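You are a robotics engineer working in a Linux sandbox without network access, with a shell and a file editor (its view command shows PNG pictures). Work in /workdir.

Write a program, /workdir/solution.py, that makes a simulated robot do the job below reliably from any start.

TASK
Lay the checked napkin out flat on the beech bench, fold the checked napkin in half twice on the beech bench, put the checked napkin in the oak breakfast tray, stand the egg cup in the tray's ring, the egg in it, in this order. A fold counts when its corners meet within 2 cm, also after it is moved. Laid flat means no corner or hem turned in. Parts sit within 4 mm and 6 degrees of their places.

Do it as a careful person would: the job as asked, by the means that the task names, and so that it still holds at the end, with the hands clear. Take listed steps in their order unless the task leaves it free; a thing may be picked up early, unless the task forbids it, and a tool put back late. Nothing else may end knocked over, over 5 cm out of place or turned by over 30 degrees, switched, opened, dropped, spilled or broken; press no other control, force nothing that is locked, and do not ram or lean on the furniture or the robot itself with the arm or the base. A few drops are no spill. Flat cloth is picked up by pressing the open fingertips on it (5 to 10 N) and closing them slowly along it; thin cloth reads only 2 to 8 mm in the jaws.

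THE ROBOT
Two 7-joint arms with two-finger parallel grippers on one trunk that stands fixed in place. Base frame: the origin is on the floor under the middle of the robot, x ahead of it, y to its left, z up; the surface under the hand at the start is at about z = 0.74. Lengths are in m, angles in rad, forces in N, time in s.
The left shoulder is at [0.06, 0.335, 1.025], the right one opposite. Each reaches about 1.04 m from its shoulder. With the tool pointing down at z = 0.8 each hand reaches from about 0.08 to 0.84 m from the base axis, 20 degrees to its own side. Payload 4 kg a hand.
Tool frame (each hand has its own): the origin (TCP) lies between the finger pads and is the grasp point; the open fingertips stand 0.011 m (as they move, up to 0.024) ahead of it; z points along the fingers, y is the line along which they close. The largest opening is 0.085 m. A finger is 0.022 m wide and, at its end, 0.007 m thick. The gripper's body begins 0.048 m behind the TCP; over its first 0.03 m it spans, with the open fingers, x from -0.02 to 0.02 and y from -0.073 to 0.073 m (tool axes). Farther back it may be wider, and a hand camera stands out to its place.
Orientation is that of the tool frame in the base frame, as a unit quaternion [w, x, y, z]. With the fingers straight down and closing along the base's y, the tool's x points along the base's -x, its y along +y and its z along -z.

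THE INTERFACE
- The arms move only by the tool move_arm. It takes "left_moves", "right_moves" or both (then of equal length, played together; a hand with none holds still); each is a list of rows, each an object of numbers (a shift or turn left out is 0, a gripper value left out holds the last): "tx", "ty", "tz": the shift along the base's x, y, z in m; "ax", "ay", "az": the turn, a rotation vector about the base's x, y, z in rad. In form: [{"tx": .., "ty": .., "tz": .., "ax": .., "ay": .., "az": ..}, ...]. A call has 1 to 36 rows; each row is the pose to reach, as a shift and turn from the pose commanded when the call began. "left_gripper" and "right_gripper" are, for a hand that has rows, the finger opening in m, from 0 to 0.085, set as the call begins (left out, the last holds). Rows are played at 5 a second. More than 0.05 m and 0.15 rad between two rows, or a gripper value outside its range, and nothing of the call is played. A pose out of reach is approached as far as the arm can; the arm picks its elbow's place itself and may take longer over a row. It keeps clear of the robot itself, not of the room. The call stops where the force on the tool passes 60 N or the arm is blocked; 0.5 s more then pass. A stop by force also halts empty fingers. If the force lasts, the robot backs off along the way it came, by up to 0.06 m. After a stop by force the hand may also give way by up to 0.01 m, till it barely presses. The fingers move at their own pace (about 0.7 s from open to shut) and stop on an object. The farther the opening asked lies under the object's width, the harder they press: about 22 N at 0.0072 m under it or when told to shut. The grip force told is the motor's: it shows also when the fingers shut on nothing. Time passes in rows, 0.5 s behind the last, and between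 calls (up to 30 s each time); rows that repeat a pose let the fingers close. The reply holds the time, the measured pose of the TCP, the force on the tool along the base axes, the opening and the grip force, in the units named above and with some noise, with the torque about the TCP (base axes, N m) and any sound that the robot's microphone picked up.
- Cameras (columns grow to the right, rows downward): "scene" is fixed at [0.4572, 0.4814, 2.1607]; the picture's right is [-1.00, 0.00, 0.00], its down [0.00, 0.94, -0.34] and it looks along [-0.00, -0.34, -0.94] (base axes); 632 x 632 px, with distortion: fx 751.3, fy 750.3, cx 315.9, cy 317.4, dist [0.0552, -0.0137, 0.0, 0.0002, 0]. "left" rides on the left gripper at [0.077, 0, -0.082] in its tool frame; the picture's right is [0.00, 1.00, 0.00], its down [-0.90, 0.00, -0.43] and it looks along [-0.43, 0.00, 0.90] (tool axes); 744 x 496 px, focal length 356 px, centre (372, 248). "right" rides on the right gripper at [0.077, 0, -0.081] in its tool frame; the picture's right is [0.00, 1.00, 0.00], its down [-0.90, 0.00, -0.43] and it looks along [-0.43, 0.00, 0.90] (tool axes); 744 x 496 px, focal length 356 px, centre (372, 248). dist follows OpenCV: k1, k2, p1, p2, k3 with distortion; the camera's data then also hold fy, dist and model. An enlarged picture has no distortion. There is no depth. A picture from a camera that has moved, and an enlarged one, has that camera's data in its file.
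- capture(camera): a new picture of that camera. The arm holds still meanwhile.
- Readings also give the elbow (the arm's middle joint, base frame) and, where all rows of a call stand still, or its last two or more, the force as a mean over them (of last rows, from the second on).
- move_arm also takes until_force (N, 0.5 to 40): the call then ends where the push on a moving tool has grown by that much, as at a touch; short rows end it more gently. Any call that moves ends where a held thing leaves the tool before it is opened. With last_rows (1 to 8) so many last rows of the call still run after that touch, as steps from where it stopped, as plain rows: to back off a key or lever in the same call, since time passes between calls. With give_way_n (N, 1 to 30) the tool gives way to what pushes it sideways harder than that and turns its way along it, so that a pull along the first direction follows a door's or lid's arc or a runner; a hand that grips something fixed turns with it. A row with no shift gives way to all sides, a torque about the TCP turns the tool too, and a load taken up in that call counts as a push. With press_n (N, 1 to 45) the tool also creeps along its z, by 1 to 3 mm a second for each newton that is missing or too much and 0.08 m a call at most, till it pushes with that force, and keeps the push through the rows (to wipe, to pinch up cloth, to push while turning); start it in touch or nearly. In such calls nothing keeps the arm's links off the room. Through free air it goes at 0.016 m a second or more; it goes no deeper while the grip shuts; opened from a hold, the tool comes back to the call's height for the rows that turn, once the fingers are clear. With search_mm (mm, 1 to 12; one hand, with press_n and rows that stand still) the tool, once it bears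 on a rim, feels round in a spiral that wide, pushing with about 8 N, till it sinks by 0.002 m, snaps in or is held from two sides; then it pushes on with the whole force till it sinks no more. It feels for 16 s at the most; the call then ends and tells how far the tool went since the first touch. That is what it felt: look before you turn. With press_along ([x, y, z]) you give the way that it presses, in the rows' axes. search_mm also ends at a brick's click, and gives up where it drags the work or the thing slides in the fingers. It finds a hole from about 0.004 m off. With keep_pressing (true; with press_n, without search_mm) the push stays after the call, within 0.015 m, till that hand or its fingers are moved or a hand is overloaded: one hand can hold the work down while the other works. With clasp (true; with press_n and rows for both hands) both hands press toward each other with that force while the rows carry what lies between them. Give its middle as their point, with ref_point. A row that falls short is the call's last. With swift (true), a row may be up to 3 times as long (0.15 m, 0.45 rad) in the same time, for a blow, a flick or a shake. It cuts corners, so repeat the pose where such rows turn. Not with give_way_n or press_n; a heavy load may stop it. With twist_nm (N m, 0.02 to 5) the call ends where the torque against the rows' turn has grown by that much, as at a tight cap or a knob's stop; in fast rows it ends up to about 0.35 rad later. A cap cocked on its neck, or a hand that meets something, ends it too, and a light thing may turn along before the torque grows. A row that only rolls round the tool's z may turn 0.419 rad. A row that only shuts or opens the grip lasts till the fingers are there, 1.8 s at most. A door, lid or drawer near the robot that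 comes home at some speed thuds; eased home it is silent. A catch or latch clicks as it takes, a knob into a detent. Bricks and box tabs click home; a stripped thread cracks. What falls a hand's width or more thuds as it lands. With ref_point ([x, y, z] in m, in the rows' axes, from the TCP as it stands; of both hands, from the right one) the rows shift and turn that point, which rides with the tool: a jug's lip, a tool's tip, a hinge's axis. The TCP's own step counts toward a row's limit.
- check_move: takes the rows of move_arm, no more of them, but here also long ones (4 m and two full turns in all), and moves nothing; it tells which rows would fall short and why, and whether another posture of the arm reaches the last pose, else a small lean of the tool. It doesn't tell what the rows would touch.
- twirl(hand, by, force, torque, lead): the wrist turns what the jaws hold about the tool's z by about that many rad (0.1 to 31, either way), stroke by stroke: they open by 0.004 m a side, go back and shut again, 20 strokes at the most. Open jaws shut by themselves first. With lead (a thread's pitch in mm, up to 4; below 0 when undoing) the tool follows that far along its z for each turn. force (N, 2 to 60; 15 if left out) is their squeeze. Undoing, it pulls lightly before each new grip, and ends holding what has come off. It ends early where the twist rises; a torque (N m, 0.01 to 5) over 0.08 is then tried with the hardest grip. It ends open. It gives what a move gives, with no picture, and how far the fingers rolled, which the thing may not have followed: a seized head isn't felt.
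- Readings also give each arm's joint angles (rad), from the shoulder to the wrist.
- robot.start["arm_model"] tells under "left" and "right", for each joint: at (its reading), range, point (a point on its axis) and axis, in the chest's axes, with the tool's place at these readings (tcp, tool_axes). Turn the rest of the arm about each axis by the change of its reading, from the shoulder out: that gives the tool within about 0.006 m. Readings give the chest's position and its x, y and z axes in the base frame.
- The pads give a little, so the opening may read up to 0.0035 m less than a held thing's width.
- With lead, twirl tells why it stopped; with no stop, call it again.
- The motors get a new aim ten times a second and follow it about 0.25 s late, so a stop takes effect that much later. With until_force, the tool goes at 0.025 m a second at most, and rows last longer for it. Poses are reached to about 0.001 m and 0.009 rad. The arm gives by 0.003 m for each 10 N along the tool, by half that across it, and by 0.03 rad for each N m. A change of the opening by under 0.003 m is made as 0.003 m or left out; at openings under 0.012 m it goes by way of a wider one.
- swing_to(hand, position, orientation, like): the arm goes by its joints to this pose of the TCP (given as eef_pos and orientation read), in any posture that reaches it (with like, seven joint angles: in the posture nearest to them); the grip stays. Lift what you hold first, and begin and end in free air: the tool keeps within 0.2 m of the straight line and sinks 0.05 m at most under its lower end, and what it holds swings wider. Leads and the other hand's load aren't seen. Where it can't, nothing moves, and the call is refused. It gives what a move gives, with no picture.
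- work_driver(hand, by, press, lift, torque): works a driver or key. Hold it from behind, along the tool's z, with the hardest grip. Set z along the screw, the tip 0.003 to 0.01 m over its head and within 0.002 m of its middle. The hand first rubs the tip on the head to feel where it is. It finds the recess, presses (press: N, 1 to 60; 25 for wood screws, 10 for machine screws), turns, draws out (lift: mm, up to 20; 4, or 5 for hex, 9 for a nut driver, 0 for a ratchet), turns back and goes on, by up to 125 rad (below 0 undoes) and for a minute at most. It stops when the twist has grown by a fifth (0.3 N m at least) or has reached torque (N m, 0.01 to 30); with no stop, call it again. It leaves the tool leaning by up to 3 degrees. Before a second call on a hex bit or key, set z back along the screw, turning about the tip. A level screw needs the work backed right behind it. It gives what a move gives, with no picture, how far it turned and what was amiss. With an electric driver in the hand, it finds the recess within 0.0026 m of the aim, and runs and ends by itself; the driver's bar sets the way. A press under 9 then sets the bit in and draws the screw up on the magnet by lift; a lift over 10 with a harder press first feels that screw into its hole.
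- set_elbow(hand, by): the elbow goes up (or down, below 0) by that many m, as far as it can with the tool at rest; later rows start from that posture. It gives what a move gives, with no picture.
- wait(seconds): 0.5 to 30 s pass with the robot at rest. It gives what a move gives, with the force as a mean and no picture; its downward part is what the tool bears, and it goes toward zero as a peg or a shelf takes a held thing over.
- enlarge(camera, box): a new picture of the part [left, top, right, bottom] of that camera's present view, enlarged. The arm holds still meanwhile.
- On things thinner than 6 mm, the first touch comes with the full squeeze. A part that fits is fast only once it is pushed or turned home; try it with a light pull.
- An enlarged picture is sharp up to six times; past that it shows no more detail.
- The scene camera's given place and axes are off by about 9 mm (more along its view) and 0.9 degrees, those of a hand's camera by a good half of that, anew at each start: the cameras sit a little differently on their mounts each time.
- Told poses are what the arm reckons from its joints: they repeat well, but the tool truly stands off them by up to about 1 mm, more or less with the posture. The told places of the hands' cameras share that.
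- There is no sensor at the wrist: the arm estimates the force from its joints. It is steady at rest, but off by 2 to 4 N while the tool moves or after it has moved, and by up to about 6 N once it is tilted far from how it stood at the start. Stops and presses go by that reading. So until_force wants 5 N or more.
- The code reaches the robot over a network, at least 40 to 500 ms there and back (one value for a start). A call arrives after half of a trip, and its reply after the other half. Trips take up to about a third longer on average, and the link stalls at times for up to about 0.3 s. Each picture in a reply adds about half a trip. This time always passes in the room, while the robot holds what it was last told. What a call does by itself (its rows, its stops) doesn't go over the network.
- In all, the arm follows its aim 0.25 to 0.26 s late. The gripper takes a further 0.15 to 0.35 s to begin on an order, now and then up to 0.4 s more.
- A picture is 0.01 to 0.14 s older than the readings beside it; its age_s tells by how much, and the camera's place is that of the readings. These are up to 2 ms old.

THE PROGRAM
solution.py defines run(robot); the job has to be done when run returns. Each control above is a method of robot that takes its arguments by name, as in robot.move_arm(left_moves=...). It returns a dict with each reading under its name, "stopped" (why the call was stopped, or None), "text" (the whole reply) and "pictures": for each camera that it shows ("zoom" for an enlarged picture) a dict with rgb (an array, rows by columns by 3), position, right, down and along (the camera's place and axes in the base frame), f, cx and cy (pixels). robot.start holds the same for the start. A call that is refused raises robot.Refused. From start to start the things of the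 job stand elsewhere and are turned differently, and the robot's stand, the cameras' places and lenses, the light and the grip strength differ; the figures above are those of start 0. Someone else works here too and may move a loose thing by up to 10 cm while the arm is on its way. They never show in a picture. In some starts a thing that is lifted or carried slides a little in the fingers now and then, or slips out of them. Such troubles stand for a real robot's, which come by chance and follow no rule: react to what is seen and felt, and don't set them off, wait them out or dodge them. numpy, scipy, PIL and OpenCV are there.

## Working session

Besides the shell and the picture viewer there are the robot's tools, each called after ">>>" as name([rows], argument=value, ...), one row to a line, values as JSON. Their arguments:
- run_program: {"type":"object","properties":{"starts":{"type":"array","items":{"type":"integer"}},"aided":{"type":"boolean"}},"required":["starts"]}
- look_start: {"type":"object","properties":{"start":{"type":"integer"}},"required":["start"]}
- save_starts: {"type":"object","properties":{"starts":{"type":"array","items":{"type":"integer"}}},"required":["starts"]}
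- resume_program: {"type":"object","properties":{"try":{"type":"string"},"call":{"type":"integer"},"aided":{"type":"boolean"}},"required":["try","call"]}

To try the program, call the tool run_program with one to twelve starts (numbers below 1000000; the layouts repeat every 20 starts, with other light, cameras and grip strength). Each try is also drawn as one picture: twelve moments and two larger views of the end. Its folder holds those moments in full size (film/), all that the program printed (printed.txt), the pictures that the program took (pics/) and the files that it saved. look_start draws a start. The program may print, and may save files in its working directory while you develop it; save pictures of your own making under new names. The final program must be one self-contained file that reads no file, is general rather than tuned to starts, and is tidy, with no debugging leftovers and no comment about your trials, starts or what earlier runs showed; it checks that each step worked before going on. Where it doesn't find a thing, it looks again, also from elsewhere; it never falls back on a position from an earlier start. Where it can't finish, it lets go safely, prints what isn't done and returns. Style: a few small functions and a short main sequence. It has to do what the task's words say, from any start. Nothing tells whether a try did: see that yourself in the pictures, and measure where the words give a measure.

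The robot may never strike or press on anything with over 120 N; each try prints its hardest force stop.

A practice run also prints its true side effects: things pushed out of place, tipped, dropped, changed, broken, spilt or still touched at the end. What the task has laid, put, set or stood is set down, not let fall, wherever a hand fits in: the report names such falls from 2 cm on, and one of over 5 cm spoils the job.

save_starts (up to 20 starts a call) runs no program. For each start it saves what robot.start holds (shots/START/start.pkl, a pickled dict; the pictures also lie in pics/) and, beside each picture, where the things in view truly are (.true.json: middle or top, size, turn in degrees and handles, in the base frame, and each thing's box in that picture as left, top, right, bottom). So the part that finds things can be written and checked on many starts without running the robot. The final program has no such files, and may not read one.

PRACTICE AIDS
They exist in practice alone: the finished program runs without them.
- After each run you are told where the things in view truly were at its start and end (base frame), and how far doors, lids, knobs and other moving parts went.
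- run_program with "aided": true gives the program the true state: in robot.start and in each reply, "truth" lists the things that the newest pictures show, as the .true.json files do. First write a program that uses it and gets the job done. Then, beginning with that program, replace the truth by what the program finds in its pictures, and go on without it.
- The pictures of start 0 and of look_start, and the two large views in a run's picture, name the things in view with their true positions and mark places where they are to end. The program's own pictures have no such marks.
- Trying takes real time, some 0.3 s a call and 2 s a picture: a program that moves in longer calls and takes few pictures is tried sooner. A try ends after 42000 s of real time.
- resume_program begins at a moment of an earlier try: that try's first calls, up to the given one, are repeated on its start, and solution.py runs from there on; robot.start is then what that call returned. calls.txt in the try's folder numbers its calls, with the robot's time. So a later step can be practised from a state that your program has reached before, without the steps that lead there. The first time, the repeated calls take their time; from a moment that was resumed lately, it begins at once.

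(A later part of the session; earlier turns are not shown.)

```bash
cd /workdir; cat dev/p2_arms.py; cat dev/p3_napkin.py
```

```text
# ---------------------------------------------------------------- moving the arms

class Trouble(Exception):
    """A step did not go as planned."""


def pose(xy, height, heading=0.0, lean=(0, 0)):
    """Place of the shut fingertips over the bench, bearing of the camera's side, and the fingers' lean to x and y."""
    return np.array([xy[0], xy[1], BENCH + height, heading, *lean], float)


def raised(p, by):
    return p + [0, 0, by, 0, 0, 0]


def moved(p, by):
    return p + [by[0], by[1], 0, 0, 0, 0]


def attitude(p):
    return Rotation.from_rotvec([p[5], -p[4], 0]) * Rotation.from_euler('xz', [np.pi, p[3]])


def behind(p, distance):
    return p[:3] - distance * attitude(p).apply([0, 0, 1])


def shoulder(hand):
    return np.array([0.06, SIDE[hand] * 0.335, 1.025])


def reaches(hand, p, margin=0.0):
    return 0.235 + margin < norm(behind(p, TIP + 0.31) - shoulder(hand)) < 0.71 - margin


def leaned(hand, p, way=None):
    """The pose, with the fingers leaning (only along way, if given) as far as the arm's reach needs."""
    way = along(p[:2] - shoulder(hand)[:2]) if way is None else way
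    tries = (p + [0, 0, 0, 0, *(sign * lean * way)] for lean in np.arange(0, 1.1, 0.02) for sign in (1, -1))
    return next((q for q in tries if reaches(hand, q)), p)


def round_shoulder(hand, a, b):
    """A pose half-way from a to b; where that way passes too near the shoulder, one that leads round it."""
    way = np.linspace(a, b, 21)
    wrists = np.array([behind(p, TIP + 0.31) for p in way]) - shoulder(hand)
    i = np.argmin(norm(wrists))
    return moved(way[i], (0.27 - norm(wrists[i, :2])) * along(wrists[i, :2])) if norm(wrists[i]) < 0.234 else way[10]


def easy(hand, xy, heading, period=2 * np.pi):
    """The heading, as the wrist takes it with the least twist."""
    return wrap(heading, bearing(xy - shoulder(hand)[:2]) - 0.3 * SIDE[hand], period)


def above(xy, height):
    """A pose from which the hand's camera looks down on xy; it keeps back from the wall shelf."""
    x = min(xy[0] - 0.07, 0.5)
    return pose((x, xy[1]), height, 0, (0.28 + (xy[0] - 0.07 - x) / (height + 0.15), 0))


def parked(hand):
    return pose((0.42, SIDE[hand] * 0.48), 0.28)


class Arms:
    """Both arms and their cameras, worked by poses."""

    def __init__(self, robot):
        self.robot, self.reply = robot, robot.start
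        self.aim = {h: self.pose(h) for h in HANDS}
        self.grip = {h: OPEN for h in HANDS}
        self.mount = {h: mount_error(robot.start['pictures'][h], self.to_base(h)) for h in HANDS}
        for hand in HANDS:
            if self.reply[hand + '_joint angles'][2] > 0:
                self.swing(hand, parked(hand))

    def attitude(self, hand):
        return Rotation.from_quat(np.roll(self.reply[hand + '_orientation'], -1))

    def to_base(self, hand):
        return lambda points: self.attitude(hand).apply(points) + self.reply[hand + '_eef_pos']

    def pose(self, hand):
        down = self.attitude(hand).apply([0, 0, 1])
        p = np.r_[self.to_base(hand)([0, 0, TIP]), 0, np.arccos(np.clip(-down[2], -1, 1)) * unit(bearing(down))]
        forearm = bearing(behind(p, TIP + 0.31) - self.reply[hand + '_elbow'])
        heading = -(attitude(p).inv() * self.attitude(hand)).as_rotvec()[2]
        p[3] = wrap(heading, forearm - SIDE[hand] * self.reply[hand + '_joint angles'][6])
        return p

    def opening(self, hand):
        return self.reply[hand + '_opening']

    def holds(self, hand):
        return self.opening(hand) > self.grip[hand] + (0.0015 if self.grip[hand] else 0.0007)

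    def row(self, hand, p):
        shift = behind(p, TIP) - behind(self.aim[hand], TIP)
        turn = (attitude(p) * attitude(self.aim[hand]).inv()).as_rotvec()
        return dict(zip(('tx', 'ty', 'tz', 'ax', 'ay', 'az'), np.r_[shift, turn].tolist()))

    def play(self, paths, grip=None, **mode):
        if grip is not None:
            self.grip.update({h: float(grip) for h in paths})
            mode.update({h + '_gripper': float(grip) for h in paths})
        for i in range(0, len(next(iter(paths.values()))), 36):
            self.reply = self.robot.move_arm(**{h + '_moves': [self.row(h, p) for p in path[i:i + 36]]
                                                for h, path in paths.items()}, **mode)
            self.aim.update({h: raised(self.pose(h), -0.0003 * mode.get('press_n', 0)) for h in paths})
            if 'until_force' in mode:
                return
            if self.reply['stopped']:
                raise Trouble(self.reply['stopped'])
            for hand, path in paths.items():
                goal = path[:i + 36][-1]
                if 'press_n' not in mode and norm(self.aim[hand][:3] - goal[:3]) > 0.012 + 0.25 * (goal[2] - BENCH):
                    raise Trouble('a hand fell short of its place')

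    def go(self, goals, grip=None, step=0.045, rest=0, **mode):
        """Move each hand named in goals in straight lines through its poses."""
        ways = {h: np.array([self.aim[h]] + [leaned(h, p) for p in np.atleast_2d(g)]) for h, g in goals.items()}
        legs = np.diff(list(ways.values()), axis=1)
        turning = abs(legs[..., 3]) + norm(legs[..., 4:])
        rows = np.maximum((norm(legs[..., :3]) + TIP * norm(legs[..., 4:])) / step, turning / 0.145).max(0)
        marks = np.r_[0, np.cumsum(np.maximum(1, np.ceil(rows)))]
        times = np.arange(1, marks[-1] + 1 + rest)
        self.play({h: np.stack([np.interp(times, marks, k) for k in way.T], 1) for h, way in ways.items()}, grip, **mode)

    def still(self, hands, rows=1, grip=None, **mode):
        self.play({h: [self.aim[h]] * rows for h in hands}, grip, **mode)

    def lift(self, hands, by, grip=None, step=0.025):
        self.go({h: raised(self.aim[h], by) for h in hands}, grip, step)

    def travel(self, goals, grip=OPEN):
        """Go through free air: rise first, keep off the shoulder, and come down only at the end."""
        def route(hand, start, goal):
            level = max(min(start[2], goal[2]), BENCH + 0.1)
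            a, b = (raised(p, max(0, level - p[2])) for p in (start, goal))
            return [a, round_shoulder(hand, a, b), b, goal]
        self.go({h: route(h, self.aim[h], p) for h, p in goals.items()}, grip, rest=1)

    def swing(self, hand, p):
        """Go to a pose by the joints, into the usual posture."""
        like = [-0.15, 0.3, -0.5, 1.55, 0.15, 1.33, -SIDE[hand] * p[3] - 0.3]
        self.reply = self.robot.swing_to(hand=hand, position=behind(p, TIP).tolist(), like=list(map(float, like)),
                                         orientation=np.roll(attitude(p).as_quat(), 1).tolist())
        self.aim[hand] = self.pose(hand)

    def look(self, hand):
        pic = remounted(self.robot.capture(camera=hand)['pictures'][hand], self.mount[hand])
        return dict(pic, free=past_fingers(pic, self.to_base(hand), self.opening(hand)))

    def look_at(self, xy, height, hand=None):
        """A picture of a place on the bench, with the other hand out of the way."""
        hand = hand or ('left' if xy[1] > 0.02 else 'right')
        self.travel({h: above(xy, height) if h == hand else parked(h) for h in HANDS})
        return self.look(hand)


# ---------------------------------------------------------------- the bench

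def locate(arms, name, size, step, guess, hand):
    """Find the tray or the board, looking from other places where the first picture doesn't show it well."""
    seen = Frame(np.array(guess), 0.0, 0.0)
    for shift in ((0, 0), None, (0, 0.2), (0, -0.2), (0.2, 0), (0, 0.45), (0, -0.45)):
        xy = seen.xy if shift is None else np.add(guess, shift)
        seen = find_rectangle(arms.look_at(xy, 0.44, hand), size, xy, 0.42, step)
        if seen.match > 0.6:
            return seen
    raise Trouble(f'the {name} is not in sight')


class Site:
    """The tray, the board, and the free place between them where the napkin is spread."""

    def __init__(self, arms):
        self.tray = locate(arms, 'tray', TRAY, 0.07, (0.45, 0.36), 'left')
        self.board = locate(arms, 'egg board', BOARD, -0.05, (0.42, -0.26), 'right')
        tray, board = rectangle(TRAY, self.tray), rectangle(BOARD, self.board)
        self.y = (tray[:, 1].min() - RIM + board[:, 1].max()) / 2
        self.near = max(0.32, tray[:, 0].min() - 0.01)
        self.middle = np.array([self.near + NAPKIN / 2, self.y])
        self.past_board = board[:, 0].max()

    def room(self, xy):
        """The least distance from a point to the tray and the board."""
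        return -max(depth_in(TRAY + 2 * RIM, self.tray, xy), depth_in(BOARD, self.board, xy))

    def napkin_place(self):
        return self.tray.xy + 0.038 * unit(self.tray.turn)


# ---------------------------------------------------------------- handling cloth

# Ways of laying down what two hands hold: distance still to go, height, and lean of the fingers along the way.
TRIANGLE = [(0.34, 0.356, 0), (0.32, 0.296, 0), (0.05, 0.036, 0), (0, 0.012, 0)]
CURTAIN = np.array([(0.43, 0.39, -0.75), (0.425, 0.36, -0.75), (0.35, 0.315, -0.6), (0.09, 0.065, -0.1), (0.02, 0.02, 0)])
HALVES = np.array([(0.27, 0.215, 0), (0.27, 0.176, 0), (0.18, 0.141, -0.1), (0.085, 0.086, -0.2), (0.005, 0.016, -0.4), (0, 0.006, -0.4)])
QUARTERS = [(0.23, 0.2, 0, 0), (0.23, 0.158, 0, 0.1), (0.16, 0.126, -0.1, 0.4), (0.085, 0.077, -0.3, 0.7), (0.025, 0.02, -0.6, 1), (0, 0.012, -0.6, 1)]


def survey(arms, site, guess, height=0.46):
    """The whole napkin, in one picture if it can be had."""
    cloth = None
    for xy in (guess, None, site.middle, site.middle + (0.15, -0.35), site.tray.xy):
        if xy is None and cloth is None:
            continue
        pic = arms.look_at(cloth.centre if xy is None else xy, height)
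        wide = see_napkin(pic, site.middle, 0.7, 0.003)
        cloth = wide and see_napkin(pic, wide.centre, 0.36)
        if cloth and (cloth.whole or xy is None):
            return cloth
        height = 0.48
    if cloth is None:
        raise Trouble('the napkin is not in sight')
    return cloth


def spot(hand, xy, heading, period=2 * np.pi):
    """A pose just over the cloth, with both fingertips equally high."""
    heading = easy(hand, xy, heading, period)
    return leaned(hand, pose(xy, 0.004, heading), unit(heading))


def can_pinch(site, hand, p):
    tips = p[:2] + np.outer([-0.027, 0.027], left_of(unit(p[3])))
    return reaches(hand, p) and norm(p[4:]) < 0.5 and min(map(site.room, tips)) > 0.018


def close_look(arms, spots):
    """Bring the open hands over their spots; gives the napkin as each of them sees it from there."""
    arms.travel({h: raised(spots[h], 0.11) if h in spots else arms.aim[h] for h in HANDS})
    views = {h: see_napkin(arms.look(h), p[:2], 0.13) for h, p in spots.items()}
    if not all(views.values()):
        raise Trouble('the napkin is not where it was')
    return views


def shut(arms, hands, opening, toward=None):
    """Shut the jaws slowly while they press on the cloth.

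    With `toward` (a direction for each hand), the finger on that side stays where it is and the other comes to it.
    """
    arms.still(hands, 4, press_n=9)
    for share in (2 / 3, 1 / 3, 0):
        arms.play({h: [moved(arms.aim[h], s * opening * toward[h]) for s in (1 / 12, 1 / 6)] if toward else [arms.aim[h]] for h in hands},
                  share * opening, press_n=9)


def pinch(arms, spots, opening, rise=0.03):
    """Gather the cloth between the fingertips and lift it a little."""
    arms.travel({h: raised(p, 0.03) for h, p in spots.items()}, opening)
    arms.go(spots)
    shut(arms, spots, opening)
    arms.lift(spots, rise, 0.0, 0.015)
    if not all(map(arms.holds, spots)):
        raise Trouble('a pinch took no cloth')


def unpinch(arms, opening, outward):
    """Open the jaws while they press, which draws the gathered cloth flat again, each hand going its way outward."""
    arms.still(HANDS, 4, press_n=6)
    for share in (1 / 2, 1):
        arms.play({h: [moved(arms.aim[h], s * opening * outward[h]) for s in (0, 1 / 8, 1 / 4)] for h in HANDS}, share * opening, press_n=6)
    arms.lift(HANDS, 0.05)


def drape(arms, end, way, path, span=None, ledge=0.0):
    """Lift what both hands hold, turn it across `way`, and lay it down so that the held edge comes to `end`."""
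    start = dict(arms.aim)
    line, middle = start['left'][:2] - start['right'][:2], (start['left'][:2] + start['right'][:2]) / 2
    turn = wrap(bearing(left_of(way)) - bearing(line), 0, np.pi)
    top, (_, peak, tilt) = end - path[0][0] * way, path[0]
    rising = [(0, 0.3), (0, 0.9), (0.1, 1)] if span is None else [(0.1, 0.37), (0.4, 0.66), (0.7, 0.85)]
    steps = [(middle + s * (top - middle), up * peak, s * tilt, s) for s, up in rising]
    steps += [(end - ahead * way, height, lean, 1) for ahead, height, lean in path]

    def poses(hand):
        splay = start[hand][4:] @ along(line) if norm(line) < 0.22 else 0
        for xy, height, lean, share in steps:
            across = unit(bearing(line) + share * turn)
            half = (norm(line) + share * ((span or norm(line)) - norm(line))) / 2
            yield pose(xy + SIDE[hand] * half * across, height + ledge * (hand == 'left'), start[hand][3] + share * turn, lean * way + splay * across)
    arms.go({h: list(poses(h))[:4] for h in HANDS}, step=0.04, rest=3)
    if V.get('hang'): R.enlarge(camera='scene', box=[230, 150, 430, 350]); rel('hangs', arms)
    if not all(map(arms.holds, HANDS)):
        raise Trouble('the napkin slipped')
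    arms.go({h: list(poses(h))[4:] for h in HANDS}, step=0.03)


def release(arms, hands):
    arms.still(hands, 1, 0.04)
    arms.lift(hands, 0.05)


def set_down(arms, site):
    """Bring whatever the hands still hold of the napkin down to the free place, and let go."""
    holding = [h for h in HANDS if arms.holds(h)]
    idle = [h for h in HANDS if h not in holding]
    if idle:
        arms.lift(idle, 0.05, OPEN)
        arms.travel({h: parked(h) for h in idle})
    if holding and max(arms.aim[h][2] for h in holding) < BENCH + 0.045:
        arms.go({h: pose(arms.aim[h], 0.012, arms.aim[h][3], arms.aim[h][4:]) for h in holding})
    elif holding:
        shift = site.middle - np.mean([arms.aim[h][:2] for h in holding], 0)
        arms.go({h: [raised(arms.aim[h], 0.06), pose(arms.aim[h][:2] + shift, arms.aim[h][2] - BENCH + 0.06, arms.aim[h][3]),
                     pose(arms.aim[h][:2] + shift + (0.1, 0), 0.03, arms.aim[h][3])] for h in holding})
    if holding:
        release(arms, holding)


# ---------------------------------------------------------------- spreading the napkin

def corner_spot(tip):
    inward = along(tip.back + tip.ahead)
    return spot('right', tip.xy + 0.037 * inward, bearing(inward), np.pi), bearing(-inward)


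def open_out(arms, site, cloth):
    """Hang the napkin by a corner, draw it out on the bench, take it near its tail too, and lay it out as a triangle."""
    tips = [t for t in cloth.tips if can_pinch(site, 'right', corner_spot(t)[0])]
    if not tips:
        return fetch(arms, site, cloth)
    p, outward = corner_spot(max(tips, key=lambda t: cloth.promise(t) - 6 * norm(t.xy - (site.near, site.y))))
    arms.travel({'left': parked('left'), 'right': raised(p, 0.11)})
    pinch(arms, {'right': p}, 0.045)
    heading = min((-np.pi / 2, np.pi / 2), key=lambda a: abs(wrap(a + np.pi / 2 - p[3] + outward)))
    x, y = site.past_board + 0.145, min(site.y + 0.115, 0.1)
    arms.go({'right': [raised(p, 0.16), pose((x, y), 0.5, heading, (0.4, 0.45))]}, rest=2)
    arms.go({'right': [pose((x, y - 0.06), 0.43, heading, (0.3, 0.35)), pose((x + 0.02, y - 0.5), 0.06, heading)]}, step=0.04)
    pinch(arms, {'left': tail_spot(arms, (x - 0.03, y - 0.08))}, 0.05)
    span = norm(arms.aim['left'][:2] - arms.aim['right'][:2]) - 0.005
    drape(arms, np.array([site.near + 0.355, site.y - 0.115]), unit(0), TRIANGLE, span)
    release(arms, HANDS)


def tail_spot(arms, near):
    """A spot on the far edge of the drawn-out napkin, a hand's width from its tail."""
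    arms.travel({'left': above(near, 0.32)})
    view = see_napkin(arms.look('left'), near, 0.25)
    if view is None or not arms.holds('right'):
        raise Trouble('the napkin slipped')
    i = np.argmax(norm(view.edge - arms.aim['right'][:2])) - 105
    edge = view.piece(i - 20, i + 21)
    way = along(edge[-1] - edge[0])
    return spot('left', edge.mean(0) + 0.003 * left_of(way), bearing(way), np.pi)


def fetch(arms, site, cloth):
    """Draw the napkin by its body to the free place, where its corners can be had."""
    inside = cloth.top.xy(np.argwhere(shrink(cloth.mask, 15))[::200])
    options = [(h, spot(h, xy, 0, np.pi)) for h in HANDS for xy in inside]
    options = [(h, p) for h, p in options if can_pinch(site, h, p) or reaches(h, p) and depth_in(TRAY, site.tray, p[:2]) > 0.06]
    if not options:
        raise Trouble('the napkin is out of reach')
    hand, p = max(options, key=lambda o: site.room(o[1][:2]) - 2 * norm(o[1][:2] - cloth.centre) - norm(o[1][4:]))
    arms.travel({h: raised(p, 0.11) if h == hand else parked(h) for h in HANDS})
    arms.go({hand: raised(p, 0.04)}, 0.06)
    arms.go({hand: p}, until_force=8)
    pinch(arms, {hand: arms.aim[hand]}, 0.06)
    arms.lift([hand], 0.25, step=0.045)
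    set_down(arms, site)


Hold = namedtuple('Hold', 'spots way shift full merit')


V = dict(pinch='across', end='press', splay=0.45, yaw=0.45, off=0.0)
NIP = 0.032                     # opening of the jaws for the pinch at a corner


def hem_holds(site, cloth):
    """The ways in which both hands can take a hem near its ends."""
    for hem in cloth.hems():
        length = norm(hem.ends[1] - hem.ends[0])
        a, b, turn = {'across': (0.013, 0.028, 0), 'diag': (0.0215, 0.0215, np.pi / 4), 'along': (0.028, 0.013, np.pi / 2)}[V['pinch']]
        places = [(xy + a * sense * way + b * left_of(way), bearing(sense * way) - sense * turn + np.pi * (length < 0.27), left_of(way))
                  for xy, way, sense in zip(hem.ends, hem.ways, (hem.sense, -hem.sense))]
        for side in (1, -1):
            (left, _, inward), (right, _, _) = places[::side]
            line = left - right
            spots = {h: spot(h, xy, heading, 2 * np.pi if turn < 1 else np.pi) for h, (xy, heading, _) in zip(HANDS, places[::side])}
            if line[1] > 0.01 and all(can_pinch(site, h, p) for h, p in spots.items()):
                full = length > 0.335
                yield Hold(spots, np.sign(inward @ left_of(line)), side * max(0, NAPKIN - length) / 2, full,
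                           hem.clean + 2 * full + 10 * min(length, 0.36) + line[1])


def hang_flat(arms, site, hold):
    """Lift the napkin by a hem and lay it down like a curtain, the same face up."""
    pinch(arms, hold.spots, NIP)
    span = norm(hold.spots['left'][:2] - hold.spots['right'][:2]) - {'across': 0.003, 'diag': 0.024, 'along': 0.032}[V['pinch']]
    way = np.array([hold.way, 0])
    drape(arms, site.middle + (NAPKIN / 2 - 0.03) * way + (0, hold.shift), way, CURTAIN * [1, 1, hold.way < 0], span)
    jaws = {h: left_of(unit(arms.aim[h][3])) for h in HANDS}
    outward = {h: jaws[h] * np.sign(jaws[h] @ (way + (0, SIDE[h]))) for h in HANDS}
    ends = {h: pose(arms.aim[h][:2] + 0.02 * way, 0.003, arms.aim[h][3]) for h in HANDS}
    if V['end'] == 'press':
        arms.go({h: [raised(moved(p, 0.012 * way), 0.012), moved(p, 0.012 * (way - outward[h]))] for h, p in ends.items()}, step=0.015)
        unpinch(arms, NIP + 0.008, outward)
    else:
        arms.go({h: p + np.r_[0, 0, 0.007, 0, 0.6 * outward[h]] for h, p in ends.items()})
        arms.still(HANDS, 1, 0.014)
        arms.go({h: raised(moved(arms.aim[h], -0.03 * outward[h]), 0.035) for h in HANDS}, step=0.015)


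def smoothing_strokes(site, cloth):
    """For a napkin that lies nearly flat: strokes that bring its two worst corners to where they belong.

    Each first goes inward, which rolls out a hem that is turned under, and then outward, which draws the cloth flat.
    """
    tips = cloth.four_tips()
    if not tips or cloth.area < 0.85 * NAPKIN ** 2:
        return None
    a, b, c, d = max((tips, tips[2:] + tips[:2]), key=lambda t: t[2].match + t[3].match + 20 * norm(t[2].xy - t[3].xy))
    if min(c.match, d.match) < 0.55 or norm(c.xy - d.xy) < 0.965 * NAPKIN:
        return None
    way = along(d.xy - c.xy)
    strokes = {}
    for hand, (tip, mate, sideways) in zip(HANDS, sorted([(a, d, -way), (b, c, way)], key=lambda t: -t[0].xy[1])):
        inward = np.array([sideways, -left_of(way)])
        corner = mate.xy + NAPKIN * left_of(way)
        lack = inward @ (tip.xy - corner)
        start = tip.xy + (0.008, 0.008) @ inward
        turn = start + np.clip(2.4 * (lack - 0.003), 0, 0.055) @ inward
        end = corner + (0.005, 0.005) @ inward
        strokes[hand] = [spot(hand, xy, bearing(way), np.pi) for xy in (start, turn, end)]
        if norm(lack) > 0.075 or min(site.room(start), site.room(end)) < 0.014:
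            return None
    return strokes


def smooth(arms, strokes):
    arms.travel({h: raised(s[0], 0.03) for h, s in strokes.items()}, 0.0)
    arms.go({h: s[0] for h, s in strokes.items()})
    arms.still(strokes, 3, press_n=4)
    arms.go({h: [moved(arms.aim[h], p - s[0]) for p in (s[1], s[1], s[2])] for h, s in strokes.items()}, step=0.012, press_n=4)
    arms.lift(strokes, 0.05)


def lies_flat(cloth):
    tips = cloth.four_tips()
    if not tips or min(t.match for t in tips) < 0.55:
        return False
    xy = np.array([t.xy for t in tips])
    return (abs(norm(xy - np.roll(xy, 1, 0)) / NAPKIN - 1).max() < 0.03 and abs(norm(xy[0] - xy[2]) - norm(xy[1] - xy[3])) < 0.014
            and min(cloth.hem_match(a, b) for a, b in zip(tips, tips[1:] + tips[:1])) > 0.3)


def spread(arms, site, cloth, steps):
    """One more step toward a flat napkin; `steps` names those before it, and this one is added."""
    strokes = smoothing_strokes(site, cloth)
    hold = max(hem_holds(site, cloth), key=lambda h: h.merit, default=None)
    hung = [step for step in steps if step != 'smooth']
    if strokes and steps[-2:] != ['smooth'] * 2:
        steps.append('smooth')
        smooth(arms, strokes)
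    elif hold and (hold.full or hung[-2:] != ['part hem'] * 2) and (len(hung) < 5 or 'corner' in hung[-5:]):
        steps.append('hem' if hold.full else 'part hem')
        hang_flat(arms, site, hold)
    else:
        steps.append('corner')
        open_out(arms, site, cloth)


# ---------------------------------------------------------------- folding the napkin

GATHER = 0.039                  # opening of the jaws for the pinch that starts a fold
ASLANT = 0.95                   # bearing from the hems of the doubled napkin to its fold
INSET = 0.016                   # from an edge to the middle of a finger that pinches it


def edge_near(view, xy, inward):
    """The point of the outline that lies from xy along `inward`."""
    edge = view.edge[norm(view.edge - xy) < 0.032]
    if not len(edge):
        raise Trouble('an edge is not where it was')
    return xy + np.median((edge - xy) @ inward) * inward


def middle_spots(arms, site, cloth, edges):
    """Spots at two opposite edges, on the line between the stripes that halves them; the jaws shut along the edges."""
    spots, reds, ways = {}, {}, {h: along(b.xy - a.xy) for h, (a, b) in edges.items()}
    near = norm(edges['left'][0].xy - edges['right'][1].xy) < 0.25
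    for hand, (a, b) in edges.items():
        way, middle = ways[hand], (a.xy + b.xy) / 2
        spots[hand] = spot(hand, middle + INSET * left_of(way), bearing(-left_of(way)), np.pi * (1 + near))
        reds[hand] = cloth.stripe_phase(middle, way) * way
        if not can_pinch(site, hand, spots[hand]):
            raise Trouble('the napkin lies out of reach')
    to_red = CHECK / 4 * np.sign((reds['left'] + reds['right']) @ way) * way
    spots = {h: moved(p, reds[h] - to_red) + np.r_[0, 0, 0, 0, 0.06 * near * left_of(ways[h])] for h, p in spots.items()}
    for hand, view in close_look(arms, spots).items():
        way, inward = ways[hand], left_of(ways[hand])
        xy = edge_near(view, spots[hand][:2], inward)
        spots[hand][:2] = xy + view.stripe_phase(xy + to_red, way) * way + INSET * inward
    return spots


def fold_once(arms, site, cloth):
    """Lift the flat napkin by the middles of two hems and lay it down doubled, its fold to the far left."""
    near_left, near_right, far_right, far_left = cloth.four_tips()
    pinch(arms, middle_spots(arms, site, cloth, {'left': (far_left, near_left), 'right': (near_right, far_right)}), GATHER)
    drape(arms, np.array([0.62, site.y + 0.055]), unit(ASLANT), HALVES)
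    release(arms, HANDS)


def raise_arch(arms, cloth):
    """Lift the middle of the fold with the left hand, which raises both hems opposite into an arch.

    Gives the middle of those hems, on top of the arch, and the direction into it.
    """
    near_left, near_right, far_right, far_left = (tip.xy for tip in cloth.four_tips(ASLANT))
    way = along(near_right + far_right - near_left - far_left)
    hems, fold, inward = (near_left + near_right) / 2, (far_left + far_right) / 2, left_of(way)
    to_red = np.sign(cloth.stripe_phase(hems, way) - cloth.stripe_phase(fold, -way)) * way
    p = spot('left', fold - INSET * inward, bearing(inward))
    arms.travel({'left': raised(p, 0.11), 'right': pose(hems - 0.05 * inward, 0.1, bearing(inward))})
    view = close_look(arms, {'left': p})['left']
    p[:2] = view.stripe_border(edge_near(view, p[:2], -inward), -inward, to_red) - INSET * inward
    pinch(arms, {'left': p}, GATHER, 0.008)
    arms.go({'left': pose(p, 0.075, p[3], p[4:])}, step=0.015, rest=1)
    hems = p[:2] - (NAPKIN / 2 - INSET) * inward
    view = see_napkin(arms.look('right'), hems, 0.1, height=0.03)
    if view is None or not arms.holds('left'):
        raise Trouble('the napkin slipped')
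    edge = view.edge[norm(view.edge - hems) < 0.05]
    crown = edge[np.argmin(edge @ inward)]
    out = view.stripe_border(crown, inward, to_red)
    print('M', mm([(out - hems) @ inward, (out - hems) @ -way, (crown - hems) @ -way]), end=' ')
    return out, inward


def clamp_arch(arms, xy, inward):
    """Put one finger of the right hand into the arch and shut the other on it from above."""
    p = pose(xy + 0.022 * inward + V['off'] * left_of(inward), 0.029, bearing(inward) - np.pi / 2, inward)
    before = moved(p, -0.03 * inward)
    arms.go({'right': [raised(before, 0.04), raised(before, 0.003)]}, 0.045, rest=1)
    arms.look('right')
    arms.go({'right': p}, step=0.012, rest=1)
    arms.look('right')
    arms.still(['right'], 3, 0.0)
    arms.look('right')
    if not arms.holds('right'):
        raise Trouble('the hems are not in the jaws')


def fold_again(arms, site, cloth):
    """Lift the doubled napkin by the middles of its fold and of its hems, and lay it down doubled again."""
    clamp_arch(arms, *raise_arch(arms, cloth))
    across, end = unit(V['yaw']), np.array([0.52, site.y + 0.08])
    way = left_of(across)
    ways = {h: [raised(p, BENCH + 0.11 - p[2])] for h, p in arms.aim.items()}
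    for ahead, height, lean, roll in QUARTERS:
        xy = end - ahead * way
        ways['left'].append(pose(xy + 0.147 * across, height, V['yaw'], lean * way))
        ways['right'].append(pose(xy + 0.008 * roll * way, height + 0.015 - 0.012 * roll, V['yaw'] + (roll - 1) * np.pi / 2, across))
    arms.go({h: w[:2] for h, w in ways.items()}, step=0.03, rest=3)
    if not all(map(arms.holds, HANDS)):
        raise Trouble('the napkin slipped')
    arms.look('right'); rel('hangs', arms)
    arms.go({h: w[2:] for h, w in ways.items()}, step=0.025, rest=1)
    arms.look('right'); rel('down', arms)
    arms.still(['right'], 2, 0.01)
    arms.go({'right': [raised(moved(arms.aim['right'], -back * across), up) for back, up in ((0.03, 0), (0.035, 0.04))]}, step=0.012)
    arms.look('right'); rel('out', arms)
    arms.still(['left'], 1, 0.03)
    arms.go({'left': [raised(moved(arms.aim['left'], on * way), up) for on, up in ((0.02, 0.004), (0.045, 0.03), (0.05, 0.08))]}, step=0.02)


def lies_folded(cloth, size, slack):
    """Whether the napkin fills a rectangle of this size, with at most `slack` sticking out."""
    box = cloth.box()
    sides = norm(box[[3, 1]] - box[0])
    excess = sides - size
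    return cloth.whole and excess.max() < slack and excess.min() > -0.03 and cloth.area > 0.9 * sides.prod()
```

```bash
cd /workdir; cat dev/p4_egg.py; for f in x10 x17 x28 x30; do echo "#### $f"; cat dev/$f.py; done
```

```text
# ---------------------------------------------------------------- the egg cup and the egg

CLEAR = 0.072                   # height over the bench at which a carried thing's foot clears the egg
SEEN = 0.8                      # match from which a circle is believed
IN_CUP = TRAY_FLOOR + 0.02      # height of the egg's foot in the cup


def floor_at(site, xy):
    return BOARD[2] if depth_in(BOARD, site.board, xy) > -0.003 else TRAY_FLOOR if depth_in(TRAY, site.tray, xy) > 0 else BENCH


def search(arms, site, thing, guess):
    """Roughly where a round thing stands; where it is not near the guess, the rest of the bench is looked over."""
    for xy in (guess, site.board.xy, site.middle, site.tray.xy, site.board.xy + (0.2, 0), site.board.xy + (0, -0.15)):
        seen = find_circle(arms.look_at(xy, 0.24), thing, xy, 0.2, floor_at(site, xy))
        if seen.match > SEEN:
            return seen.xy
    raise Trouble(f'the {thing.name} is not in sight')


def standing_back(p):
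    """The pose from which the camera looks nearly straight down on what is under p."""
    return moved(p, -(0.055 + 0.04 * norm(p[4:])) * unit(p[3]))


def stance(hand, xy, lean):
    """A pose over xy with this lean, from which the hand can look and go down; None if it has none."""
    for heading in bearing(xy - shoulder(hand)[:2]) + SIDE[hand] * np.array([0, -0.5, 0.5, -1, 1, -1.5]):
        p = pose(xy, CLEAR + 0.028, heading, lean * unit(heading))
        if all(reaches(hand, q, 0.012) for q in (p, raised(p, -CLEAR), standing_back(p))):
            return p


def carrier(start, goal):
    """The hand that can carry a thing upright from start to goal with the least lean, and that lean."""
    for lean in np.arange(0, 0.8, 0.03):
        for hand in HANDS:
            if all(stance(hand, xy, lean) is not None for xy in (start, goal)):
                return hand, lean
    raise Trouble('no hand reaches both places')


def sight(arms, hand, p, thing, floor):
    """Where a round thing near p stands, as seen from straight above."""
    for _ in range(3):
        arms.travel({hand: standing_back(p)}, None)
        seen = find_circle(arms.look(hand), thing, p[:2], 0.11, floor)
        if seen.match < SEEN:
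            break
        if norm(seen.xy - p[:2]) < 0.015:
            return seen.xy
        p = np.r_[seen.xy, p[2:]]
    raise Trouble(f'the {thing.name} is not where it was')


def grasp(arms, site, hand, p, thing):
    """Take the thing near p and lift it; gives the height of the fingertips over its foot."""
    arms.travel({h: standing_back(p) if h == hand else parked(h) for h in HANDS})
    xy = sight(arms, hand, p, thing, floor_at(site, p[:2]))
    floor, hold, width = floor_at(site, xy), thing.hold + 0.011 * norm(p[4:]), 2 * thing.radius
    low = np.r_[xy, floor + hold, p[3:]]
    if not reaches(hand, low):
        raise Trouble(f'the {thing.name} was moved')
    arms.go({hand: np.r_[xy, p[2:]]}, width + 0.021, rest=2)
    arms.go({hand: low}, until_force=9)
    seen = find_circle(arms.look(hand), thing, xy, 0.03, floor)
    if norm(arms.aim[hand][:3] - low[:3]) > 0.005 or seen.match < 0.4 or norm(seen.xy - xy) > 0.007:
        raise Trouble(f'the {thing.name} is not between the fingers')
    arms.go({hand: low}, width + 0.008)
    arms.still([hand], 3, width - 0.008)
    arms.go({hand: [raised(low, 0.02), raised(low, BENCH + CLEAR - floor)]}, step=0.02)
    if not arms.holds(hand):
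        raise Trouble(f'the {thing.name} is not in the hand')
    return hold


def lower(arms, hand, xy, height):
    """Lower the held thing at xy until it is borne. Gives how far over that height the fingertips then stand."""
    low = np.r_[xy, height, arms.aim[hand][3:]]
    arms.go({hand: [np.r_[xy, arms.aim[hand][2:]], raised(low, 0.028)]}, step=0.02, rest=2)
    arms.go({hand: raised(low, -0.01)}, step=0.003, until_force=5)
    return arms.aim[hand][2] - height


def let_go(arms, hand):
    width = arms.opening(hand)
    for more in (0.004, 0.018):
        arms.still([hand], 2, min(OPEN, width + more))
    arms.lift([hand], 0.08)


def set_aside(arms, site):
    """Bring the hands up, and stand what one of them holds at the free place. Gives that place, if one did."""
    arms.go({h: raised(p, max(0, BENCH + 0.1 - p[2])) for h, p in arms.aim.items()}, step=0.025)
    xy = site.middle - (0.08, 0)
    for hand in filter(arms.holds, HANDS):
        arms.travel({hand: np.r_[xy, arms.aim[hand][2:]]}, None)
        lower(arms, hand, xy, BENCH + 0.02)
        let_go(arms, hand)
        return xy


def stand_in(arms, site, thing, holder, goal, foot, known=None):
    """Stand the thing in its holder near goal. Gives where the hand let go of it.

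    `known` is such a place for the holder itself; it is truer than sight as long as the two agree.
    """
    start = site.board.xy
    for _ in range(6):
        try:
            start = search(arms, site, thing, start)
            hand, lean = carrier(start, goal)
            hold = grasp(arms, site, hand, stance(hand, start, lean), thing)
            over = stance(hand, goal, lean)
            goal = sight(arms, hand, over, holder, TRAY_FLOOR)
            if not arms.holds(hand):
                raise Trouble(f'the {thing.name} slipped')
            xy = known if known is not None and norm(known - goal) < 0.004 else goal
            if lower(arms, hand, xy, foot + hold) > thing.early:
                raise Trouble(f'the {thing.name} is borne too high')
            placed, start = arms.aim[hand][:2], goal
            let_go(arms, hand)
            if norm(sight(arms, hand, np.r_[goal, over[2:]], thing, foot) - goal) > 0.006:
                raise Trouble(f'the {thing.name} does not sit in the {holder.name}')
            return placed
        except Trouble as trouble:
            print(f'placing the {thing.name}:', trouble)
            aside = set_aside(arms, site)
            start = start if aside is None else aside
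    raise Trouble(f'the {thing.name} would not go into the {holder.name}')
#### x10

def retake(arms, holds, v):
    way = unit(np.pi); o = 0.036
    arms.travel({h: raised(p, 0.07) for h, p in holds.items()}); zoom()
    if v == 0:
        arms.go({h: raised(p, 0.03) for h, p in holds.items()}, o); arms.go({h: raised(p, -0.001) for h, p in holds.items()}, step=0.015)
        for g in (0.018, 0): arms.still(HANDS, 1, g)
    else:
        spots = {h: moved(p, 0.008 * way) - [0, 0, 0.001, 0, *(0.12 * way)] for h, p in holds.items()}
        arms.go({h: raised(p, 0.03) for h, p in spots.items()}, o); arms.go(spots, step=0.015)
        shut(arms, HANDS, o, {h: -way for h in HANDS})
    arms.lift(HANDS, 0.02, 0.0, 0.01); zoom(); rel(f'retaken {v}', arms)
    if not all(map(arms.holds, HANDS)): raise Trouble('missed')

def spreadness(tag, cloth):
    k = K(); b = cloth.box(); s = norm(b[[3, 1]] - b[0])
    pairs = sorted(norm(k[:, None] - k)[np.triu_indices(4, 1)] * 1000)
    print(f'  {tag} box {(s * 1000).round()} fill {cloth.area / s.prod():.2f} at {b.mean(0).round(3)} pairs {np.round(pairs[:2] if pairs[-1] > 200 else pairs[-1:]).astype(int).tolist()}', str(((k - k.mean(0)) * 1000).round().astype(int).tolist()).replace(', ', ' '), R.truth['checked napkin']['top_z'])

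def run(robot):
    arms = Arms(begin(robot, 370)); site = Site(arms)
    L = [80, 81, 82, 89, 90, 94, 87, 102, 114, 101, 110, 100]; k = L.index(START) if START in L else 0
    V['pinch'], V['end'] = [('across', 'press'), ('across', 'lean'), ('diag', 'press'), ('along', 'press')][k % 4]
    V['bare'], V['roll'] = [(0.007, 0.25), (0.009, 0.2), (0.006, 0.3)][k % 3]
    print('variant', *V.values())
    folds, steps, view, n = 0, [], (np.array([0.6, site.y - 0.3]), 0.46), k // 2
    try:
        while True:
            cloth = survey(arms, site, *view)
            if folds: spreadness(f'FOLD {folds}', cloth)
            try:
                if folds >= 2:
                    if norm(K()[:, None] - K()).max() > 0.07: return
                    n += 1; retake(arms, holds, n % 2); folds += 1
                    if folds % 2:
                        ahead = -unit(site.tray.turn); end = site.napkin_place() + 0.072 * ahead; view = (site.napkin_place(), 0.24)
                        drape(arms, end, ahead, SHORT * [1, 1, 0] + [0, 0.006, 0])
                    else:
                        view = ((site.near + 0.14, site.y + 0.04), 0.24)
                        drape(arms, np.array([site.near + 0.06, site.y + 0.04]), unit(np.pi), HALVES * [1, 1, 0] + [0, 0.0, 0])
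                    holds = dict(arms.aim); release(arms, HANDS)
                elif folds == 1 and lies_folded(cloth, (NAPKIN, NAPKIN / 2), 0.02) and cloth.four_tips():
                    holds = fold_again(arms, site, cloth); folds, view = 2, ((site.near + 0.14, site.y + 0.04), 0.24)
                elif lies_flat(cloth):
                    folds, view = 1, (site.middle + (0, 0.03), 0.36); fold_once(arms, site, cloth)
                else:
                    folds, view = 0, (site.middle, 0.46); spread(arms, site, cloth, steps); print('  ', steps[-1])
            except Trouble as trouble:
                print('TROUBLE', trouble); set_down(arms, site)
                if folds >= 2: return
    except (Trouble, SystemError) as e: print('END', e)
#### x17

SITES = {100: ((0.5, 0.323, 0.007), (0.404, -0.342, 0)), 89: ((0.455, 0.277, 0.007), (0.342, -0.404, -0.04)), 114: ((0.398, 0.372, 0), (0.302, -0.287, -0.14))}
def run(robot):
    import os
    n = slot(); print('variant', n)
    arms, site = resumed(robot, *SITES.get(int(os.getcwd().split('start')[-1]), ()))
    if n == 0:
        arms.travel({'left': parked('left'), 'right': pose((0.55, -0.1), 0.15)})
        for d in (0, 0.5):
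            for lean in (0.9, 1.15):
                for y in (-0.1, 0.05):
                    ps = [pose((x, y), 0.012, d, lean * unit(d)) for x in (0.58, 0.54, 0.5, 0.46, 0.42, 0.38, 0.34)]
                    print(d, lean, y, robot.check_move(right_moves=[arms.row('right', p) for p in ps])['text'][:330].replace('\n', ' '))
    cloth = survey(arms, site, np.array([site.napkin_place()[0], site.y + 0.03]), 0.3); rel('fold 2'); K0 = K()
    nl, nr, fr, fl = cloth.box()
    way = left_of(along(fl - nl))
    wide = (0.05, 0.05, 0.032)[n]
    spots = {h: spot(h, xy + s * 0.018 * along(fl - nl) - (wide / 2 - 0.006) * way, bearing(way) + s * np.pi / 2) for h, xy, s in (('left', fl, -1), ('right', nl, 1))}
    if n == 1: spots['right'] += [0.006, 0, 0.005, 0, 0.45, 0]
    arms.travel({h: raised(p, 0.04) for h, p in spots.items()}, wide)
    arms.go(spots); zoom(['right'])
    shut(arms, HANDS, wide); zoom(); tell('shut', arms, K0)
    start = dict(arms.aim); shift = site.napkin_place() - cloth.box().mean(0) - 0.015 * way
    arms.go({h: [raised(moved(p, 0.012 * way), 0.045), raised(moved(p, 0.03 * way), 0.05)] for h, p in start.items()}, 0.0, step=0.02); zoom(['right']); rel('up', arms)
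    arms.go({h: [raised(moved(p, shift - 0.03 * way), 0.05), raised(moved(p, shift), 0.012)] for h, p in start.items()}, step=0.03); zoom(['right']); rel('down', arms)
    arms.still(HANDS, 1, 0.024)
    arms.go({h: [raised(moved(arms.aim[h], (0, a)), b) for a, b in ((0.012, 0.004), (0.025, 0.03), (0.025, 0.08))] for h in HANDS}, step=0.02)
    survey(arms, site, site.napkin_place(), 0.26); rel('in tray')
#### x28

def run(robot):
    arms, site = resumed(robot); v = slot()
    edge = round((site.tray.xy[1] - 0.02) / 0.05) * 0.05 + 0.02 - 0.845
    if norm(K()[0] - K()[3]) > 0.1 and norm(K()[0] - K()[1]) > 0.1:
        cloth = survey(arms, site, site.middle)
        near_left, near_right, far_right, far_left = cloth.four_tips()
        pinch(arms, middle_spots(arms, site, cloth, {'left': (far_left, near_left), 'right': (near_right, far_right)}), GATHER)
        drape(arms, np.array([site.past_board + 0.045, edge - 0.025 + NAPKIN / 2]), unit(np.pi), HALVES)
        release(arms, HANDS)
    pic = arms.look_at(np.array([site.past_board + 0.12, edge + 0.16]), 0.36); rel('fold 1'); print(edge, mm(K()))
    k = K(); k = k[np.argsort(k[:, 1])]
    K1, K2 = k[:2].mean(0)[:2], k[2:].mean(0)[:2]
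    b = along(K2 - K1); e = left_of(b)
    a, z = K1 + 0.0925 * e, K2 + 0.0925 * e
    head = bearing(-e)
    p = pose(a + (edge - 0.002 - a[1]) * b, 0.007, head, 1.0 * b); deep = edge - 0.002 - a[1]
    arms.travel({'right': raised(moved(p, -0.05 * b), 0.1)}, 0.06)
    arms.go({'right': [raised(moved(p, -0.05 * b), -0.012), raised(p, -0.012), p]}, step=0.02, rest=1); arms.look('right')
    arms.still(['right'], 3, 0.0); arms.look('right'); print('clamp', mm(deep), arms.opening('right'), arms.reply['right_grip_force'])
    arms.travel({'left': pose(a + 0.3 * b + 0.16 * e, 0.2, -1.0, (0.35, -0.55))})
    path = [[(0.05, 0.05, 0.6), (0.11, 0.1, 0.2), (0.187, 0.135, -0.1), (0.26, 0.09, -0.4), (0.32, 0.035, -0.6), (0.345, 0.015, -0.6)],
            [(0.05, 0.045, 0.5), (0.11, 0.06, 0.0), (0.187, 0.06, -0.4), (0.26, 0.05, -0.6), (0.32, 0.03, -0.6), (0.345, 0.015, -0.6)]][v % 2]
    for u, h, lean in path:
        arms.go({'right': pose(a + u * b, h, head, lean * b)}, step=0.025, rest=1); arms.look('left')
    rel('down', arms)
    arms.still(['right'], 2, 0.012)
    arms.go({'right': [raised(moved(arms.aim['right'], s * b), up) for s, up in ((0.03, 0.012), (0.05, 0.06))]}, step=0.015)
    arms.look_at(a + 0.28 * b, 0.26); rel('fold 2')
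#### x30

def run(robot):
    arms, site = resumed(robot); v = slot()
    ex = unit(site.tray.turn); ey = left_of(ex); rim = site.napkin_place() - TRAY[1] / 2 * ey
    if norm(K()[0] - K()[3]) > 0.1 and norm(K()[0] - K()[1]) > 0.1:
        cloth = survey(arms, site, site.middle)
        near_left, near_right, far_right, far_left = cloth.four_tips()
        pinch(arms, middle_spots(arms, site, cloth, {'left': (far_left, near_left), 'right': (near_right, far_right)}), GATHER)
        drape(arms, rim + 0.08 * ex + (0.026 - NAPKIN / 2) * ey, ex, HALVES, ledge=0.022)
        release(arms, HANDS)
    pic = arms.look_at(rim - 0.12 * ey, 0.3); rel('fold 1'); print(mm(rim), mm(K()))
    k = K(); k = k[np.argsort(-k[:, 1])]
    K1, K2 = k[:2].mean(0)[:2], k[2:].mean(0)[:2]
    b = along(K2 - K1); e = left_of(b)
    a, z = K1 + 0.0925 * e, K2 + 0.0925 * e
    head = bearing(e); over = (a - rim) @ ey
    p = pose(a + (over + 0.005) * b, 0.03, head, 1.0 * b)
    arms.travel({'left': raised(moved(p, -0.035 * b), 0.05)}, 0.04)
    arms.go({'left': moved(p, -0.035 * b)}, step=0.02, rest=1); arms.look('left')
    arms.go({'left': p}, step=0.015, rest=1); arms.look('left')
    arms.go({'left': raised(p, 0.005)}, 0.0, rest=2); arms.look('left'); print('clamp', mm(over), arms.opening('left'), arms.reply['left_grip_force'])
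    arms.travel({'right': pose(a + 0.33 * b - 0.18 * e, 0.2, 0.8, (0.45, 0.4))})
    path = [(0.05, 0.065, 0.6), (0.11, 0.105, 0.3), (0.187, 0.135, 0.1), (0.26, 0.09, -0.1), (0.32, 0.035, -0.15), (0.352, 0.012, -0.15)]
    for u, h, lean in path:
        arms.go({'left': pose(a + u * b, h, head, lean * b)}, step=0.025, rest=1)
        if u > 0.25: arms.look('right')
    rel('down', arms)
    arms.still(['left'], 2, 0.012)
    arms.go({'left': [raised(moved(arms.aim['left'], s * b), up) for s, up in ((0.012, 0.008), (0.035, 0.02), (0.04, 0.06))]}, step=0.015)
    arms.look_at(a + 0.28 * b, 0.26); rel('fold 2')
```

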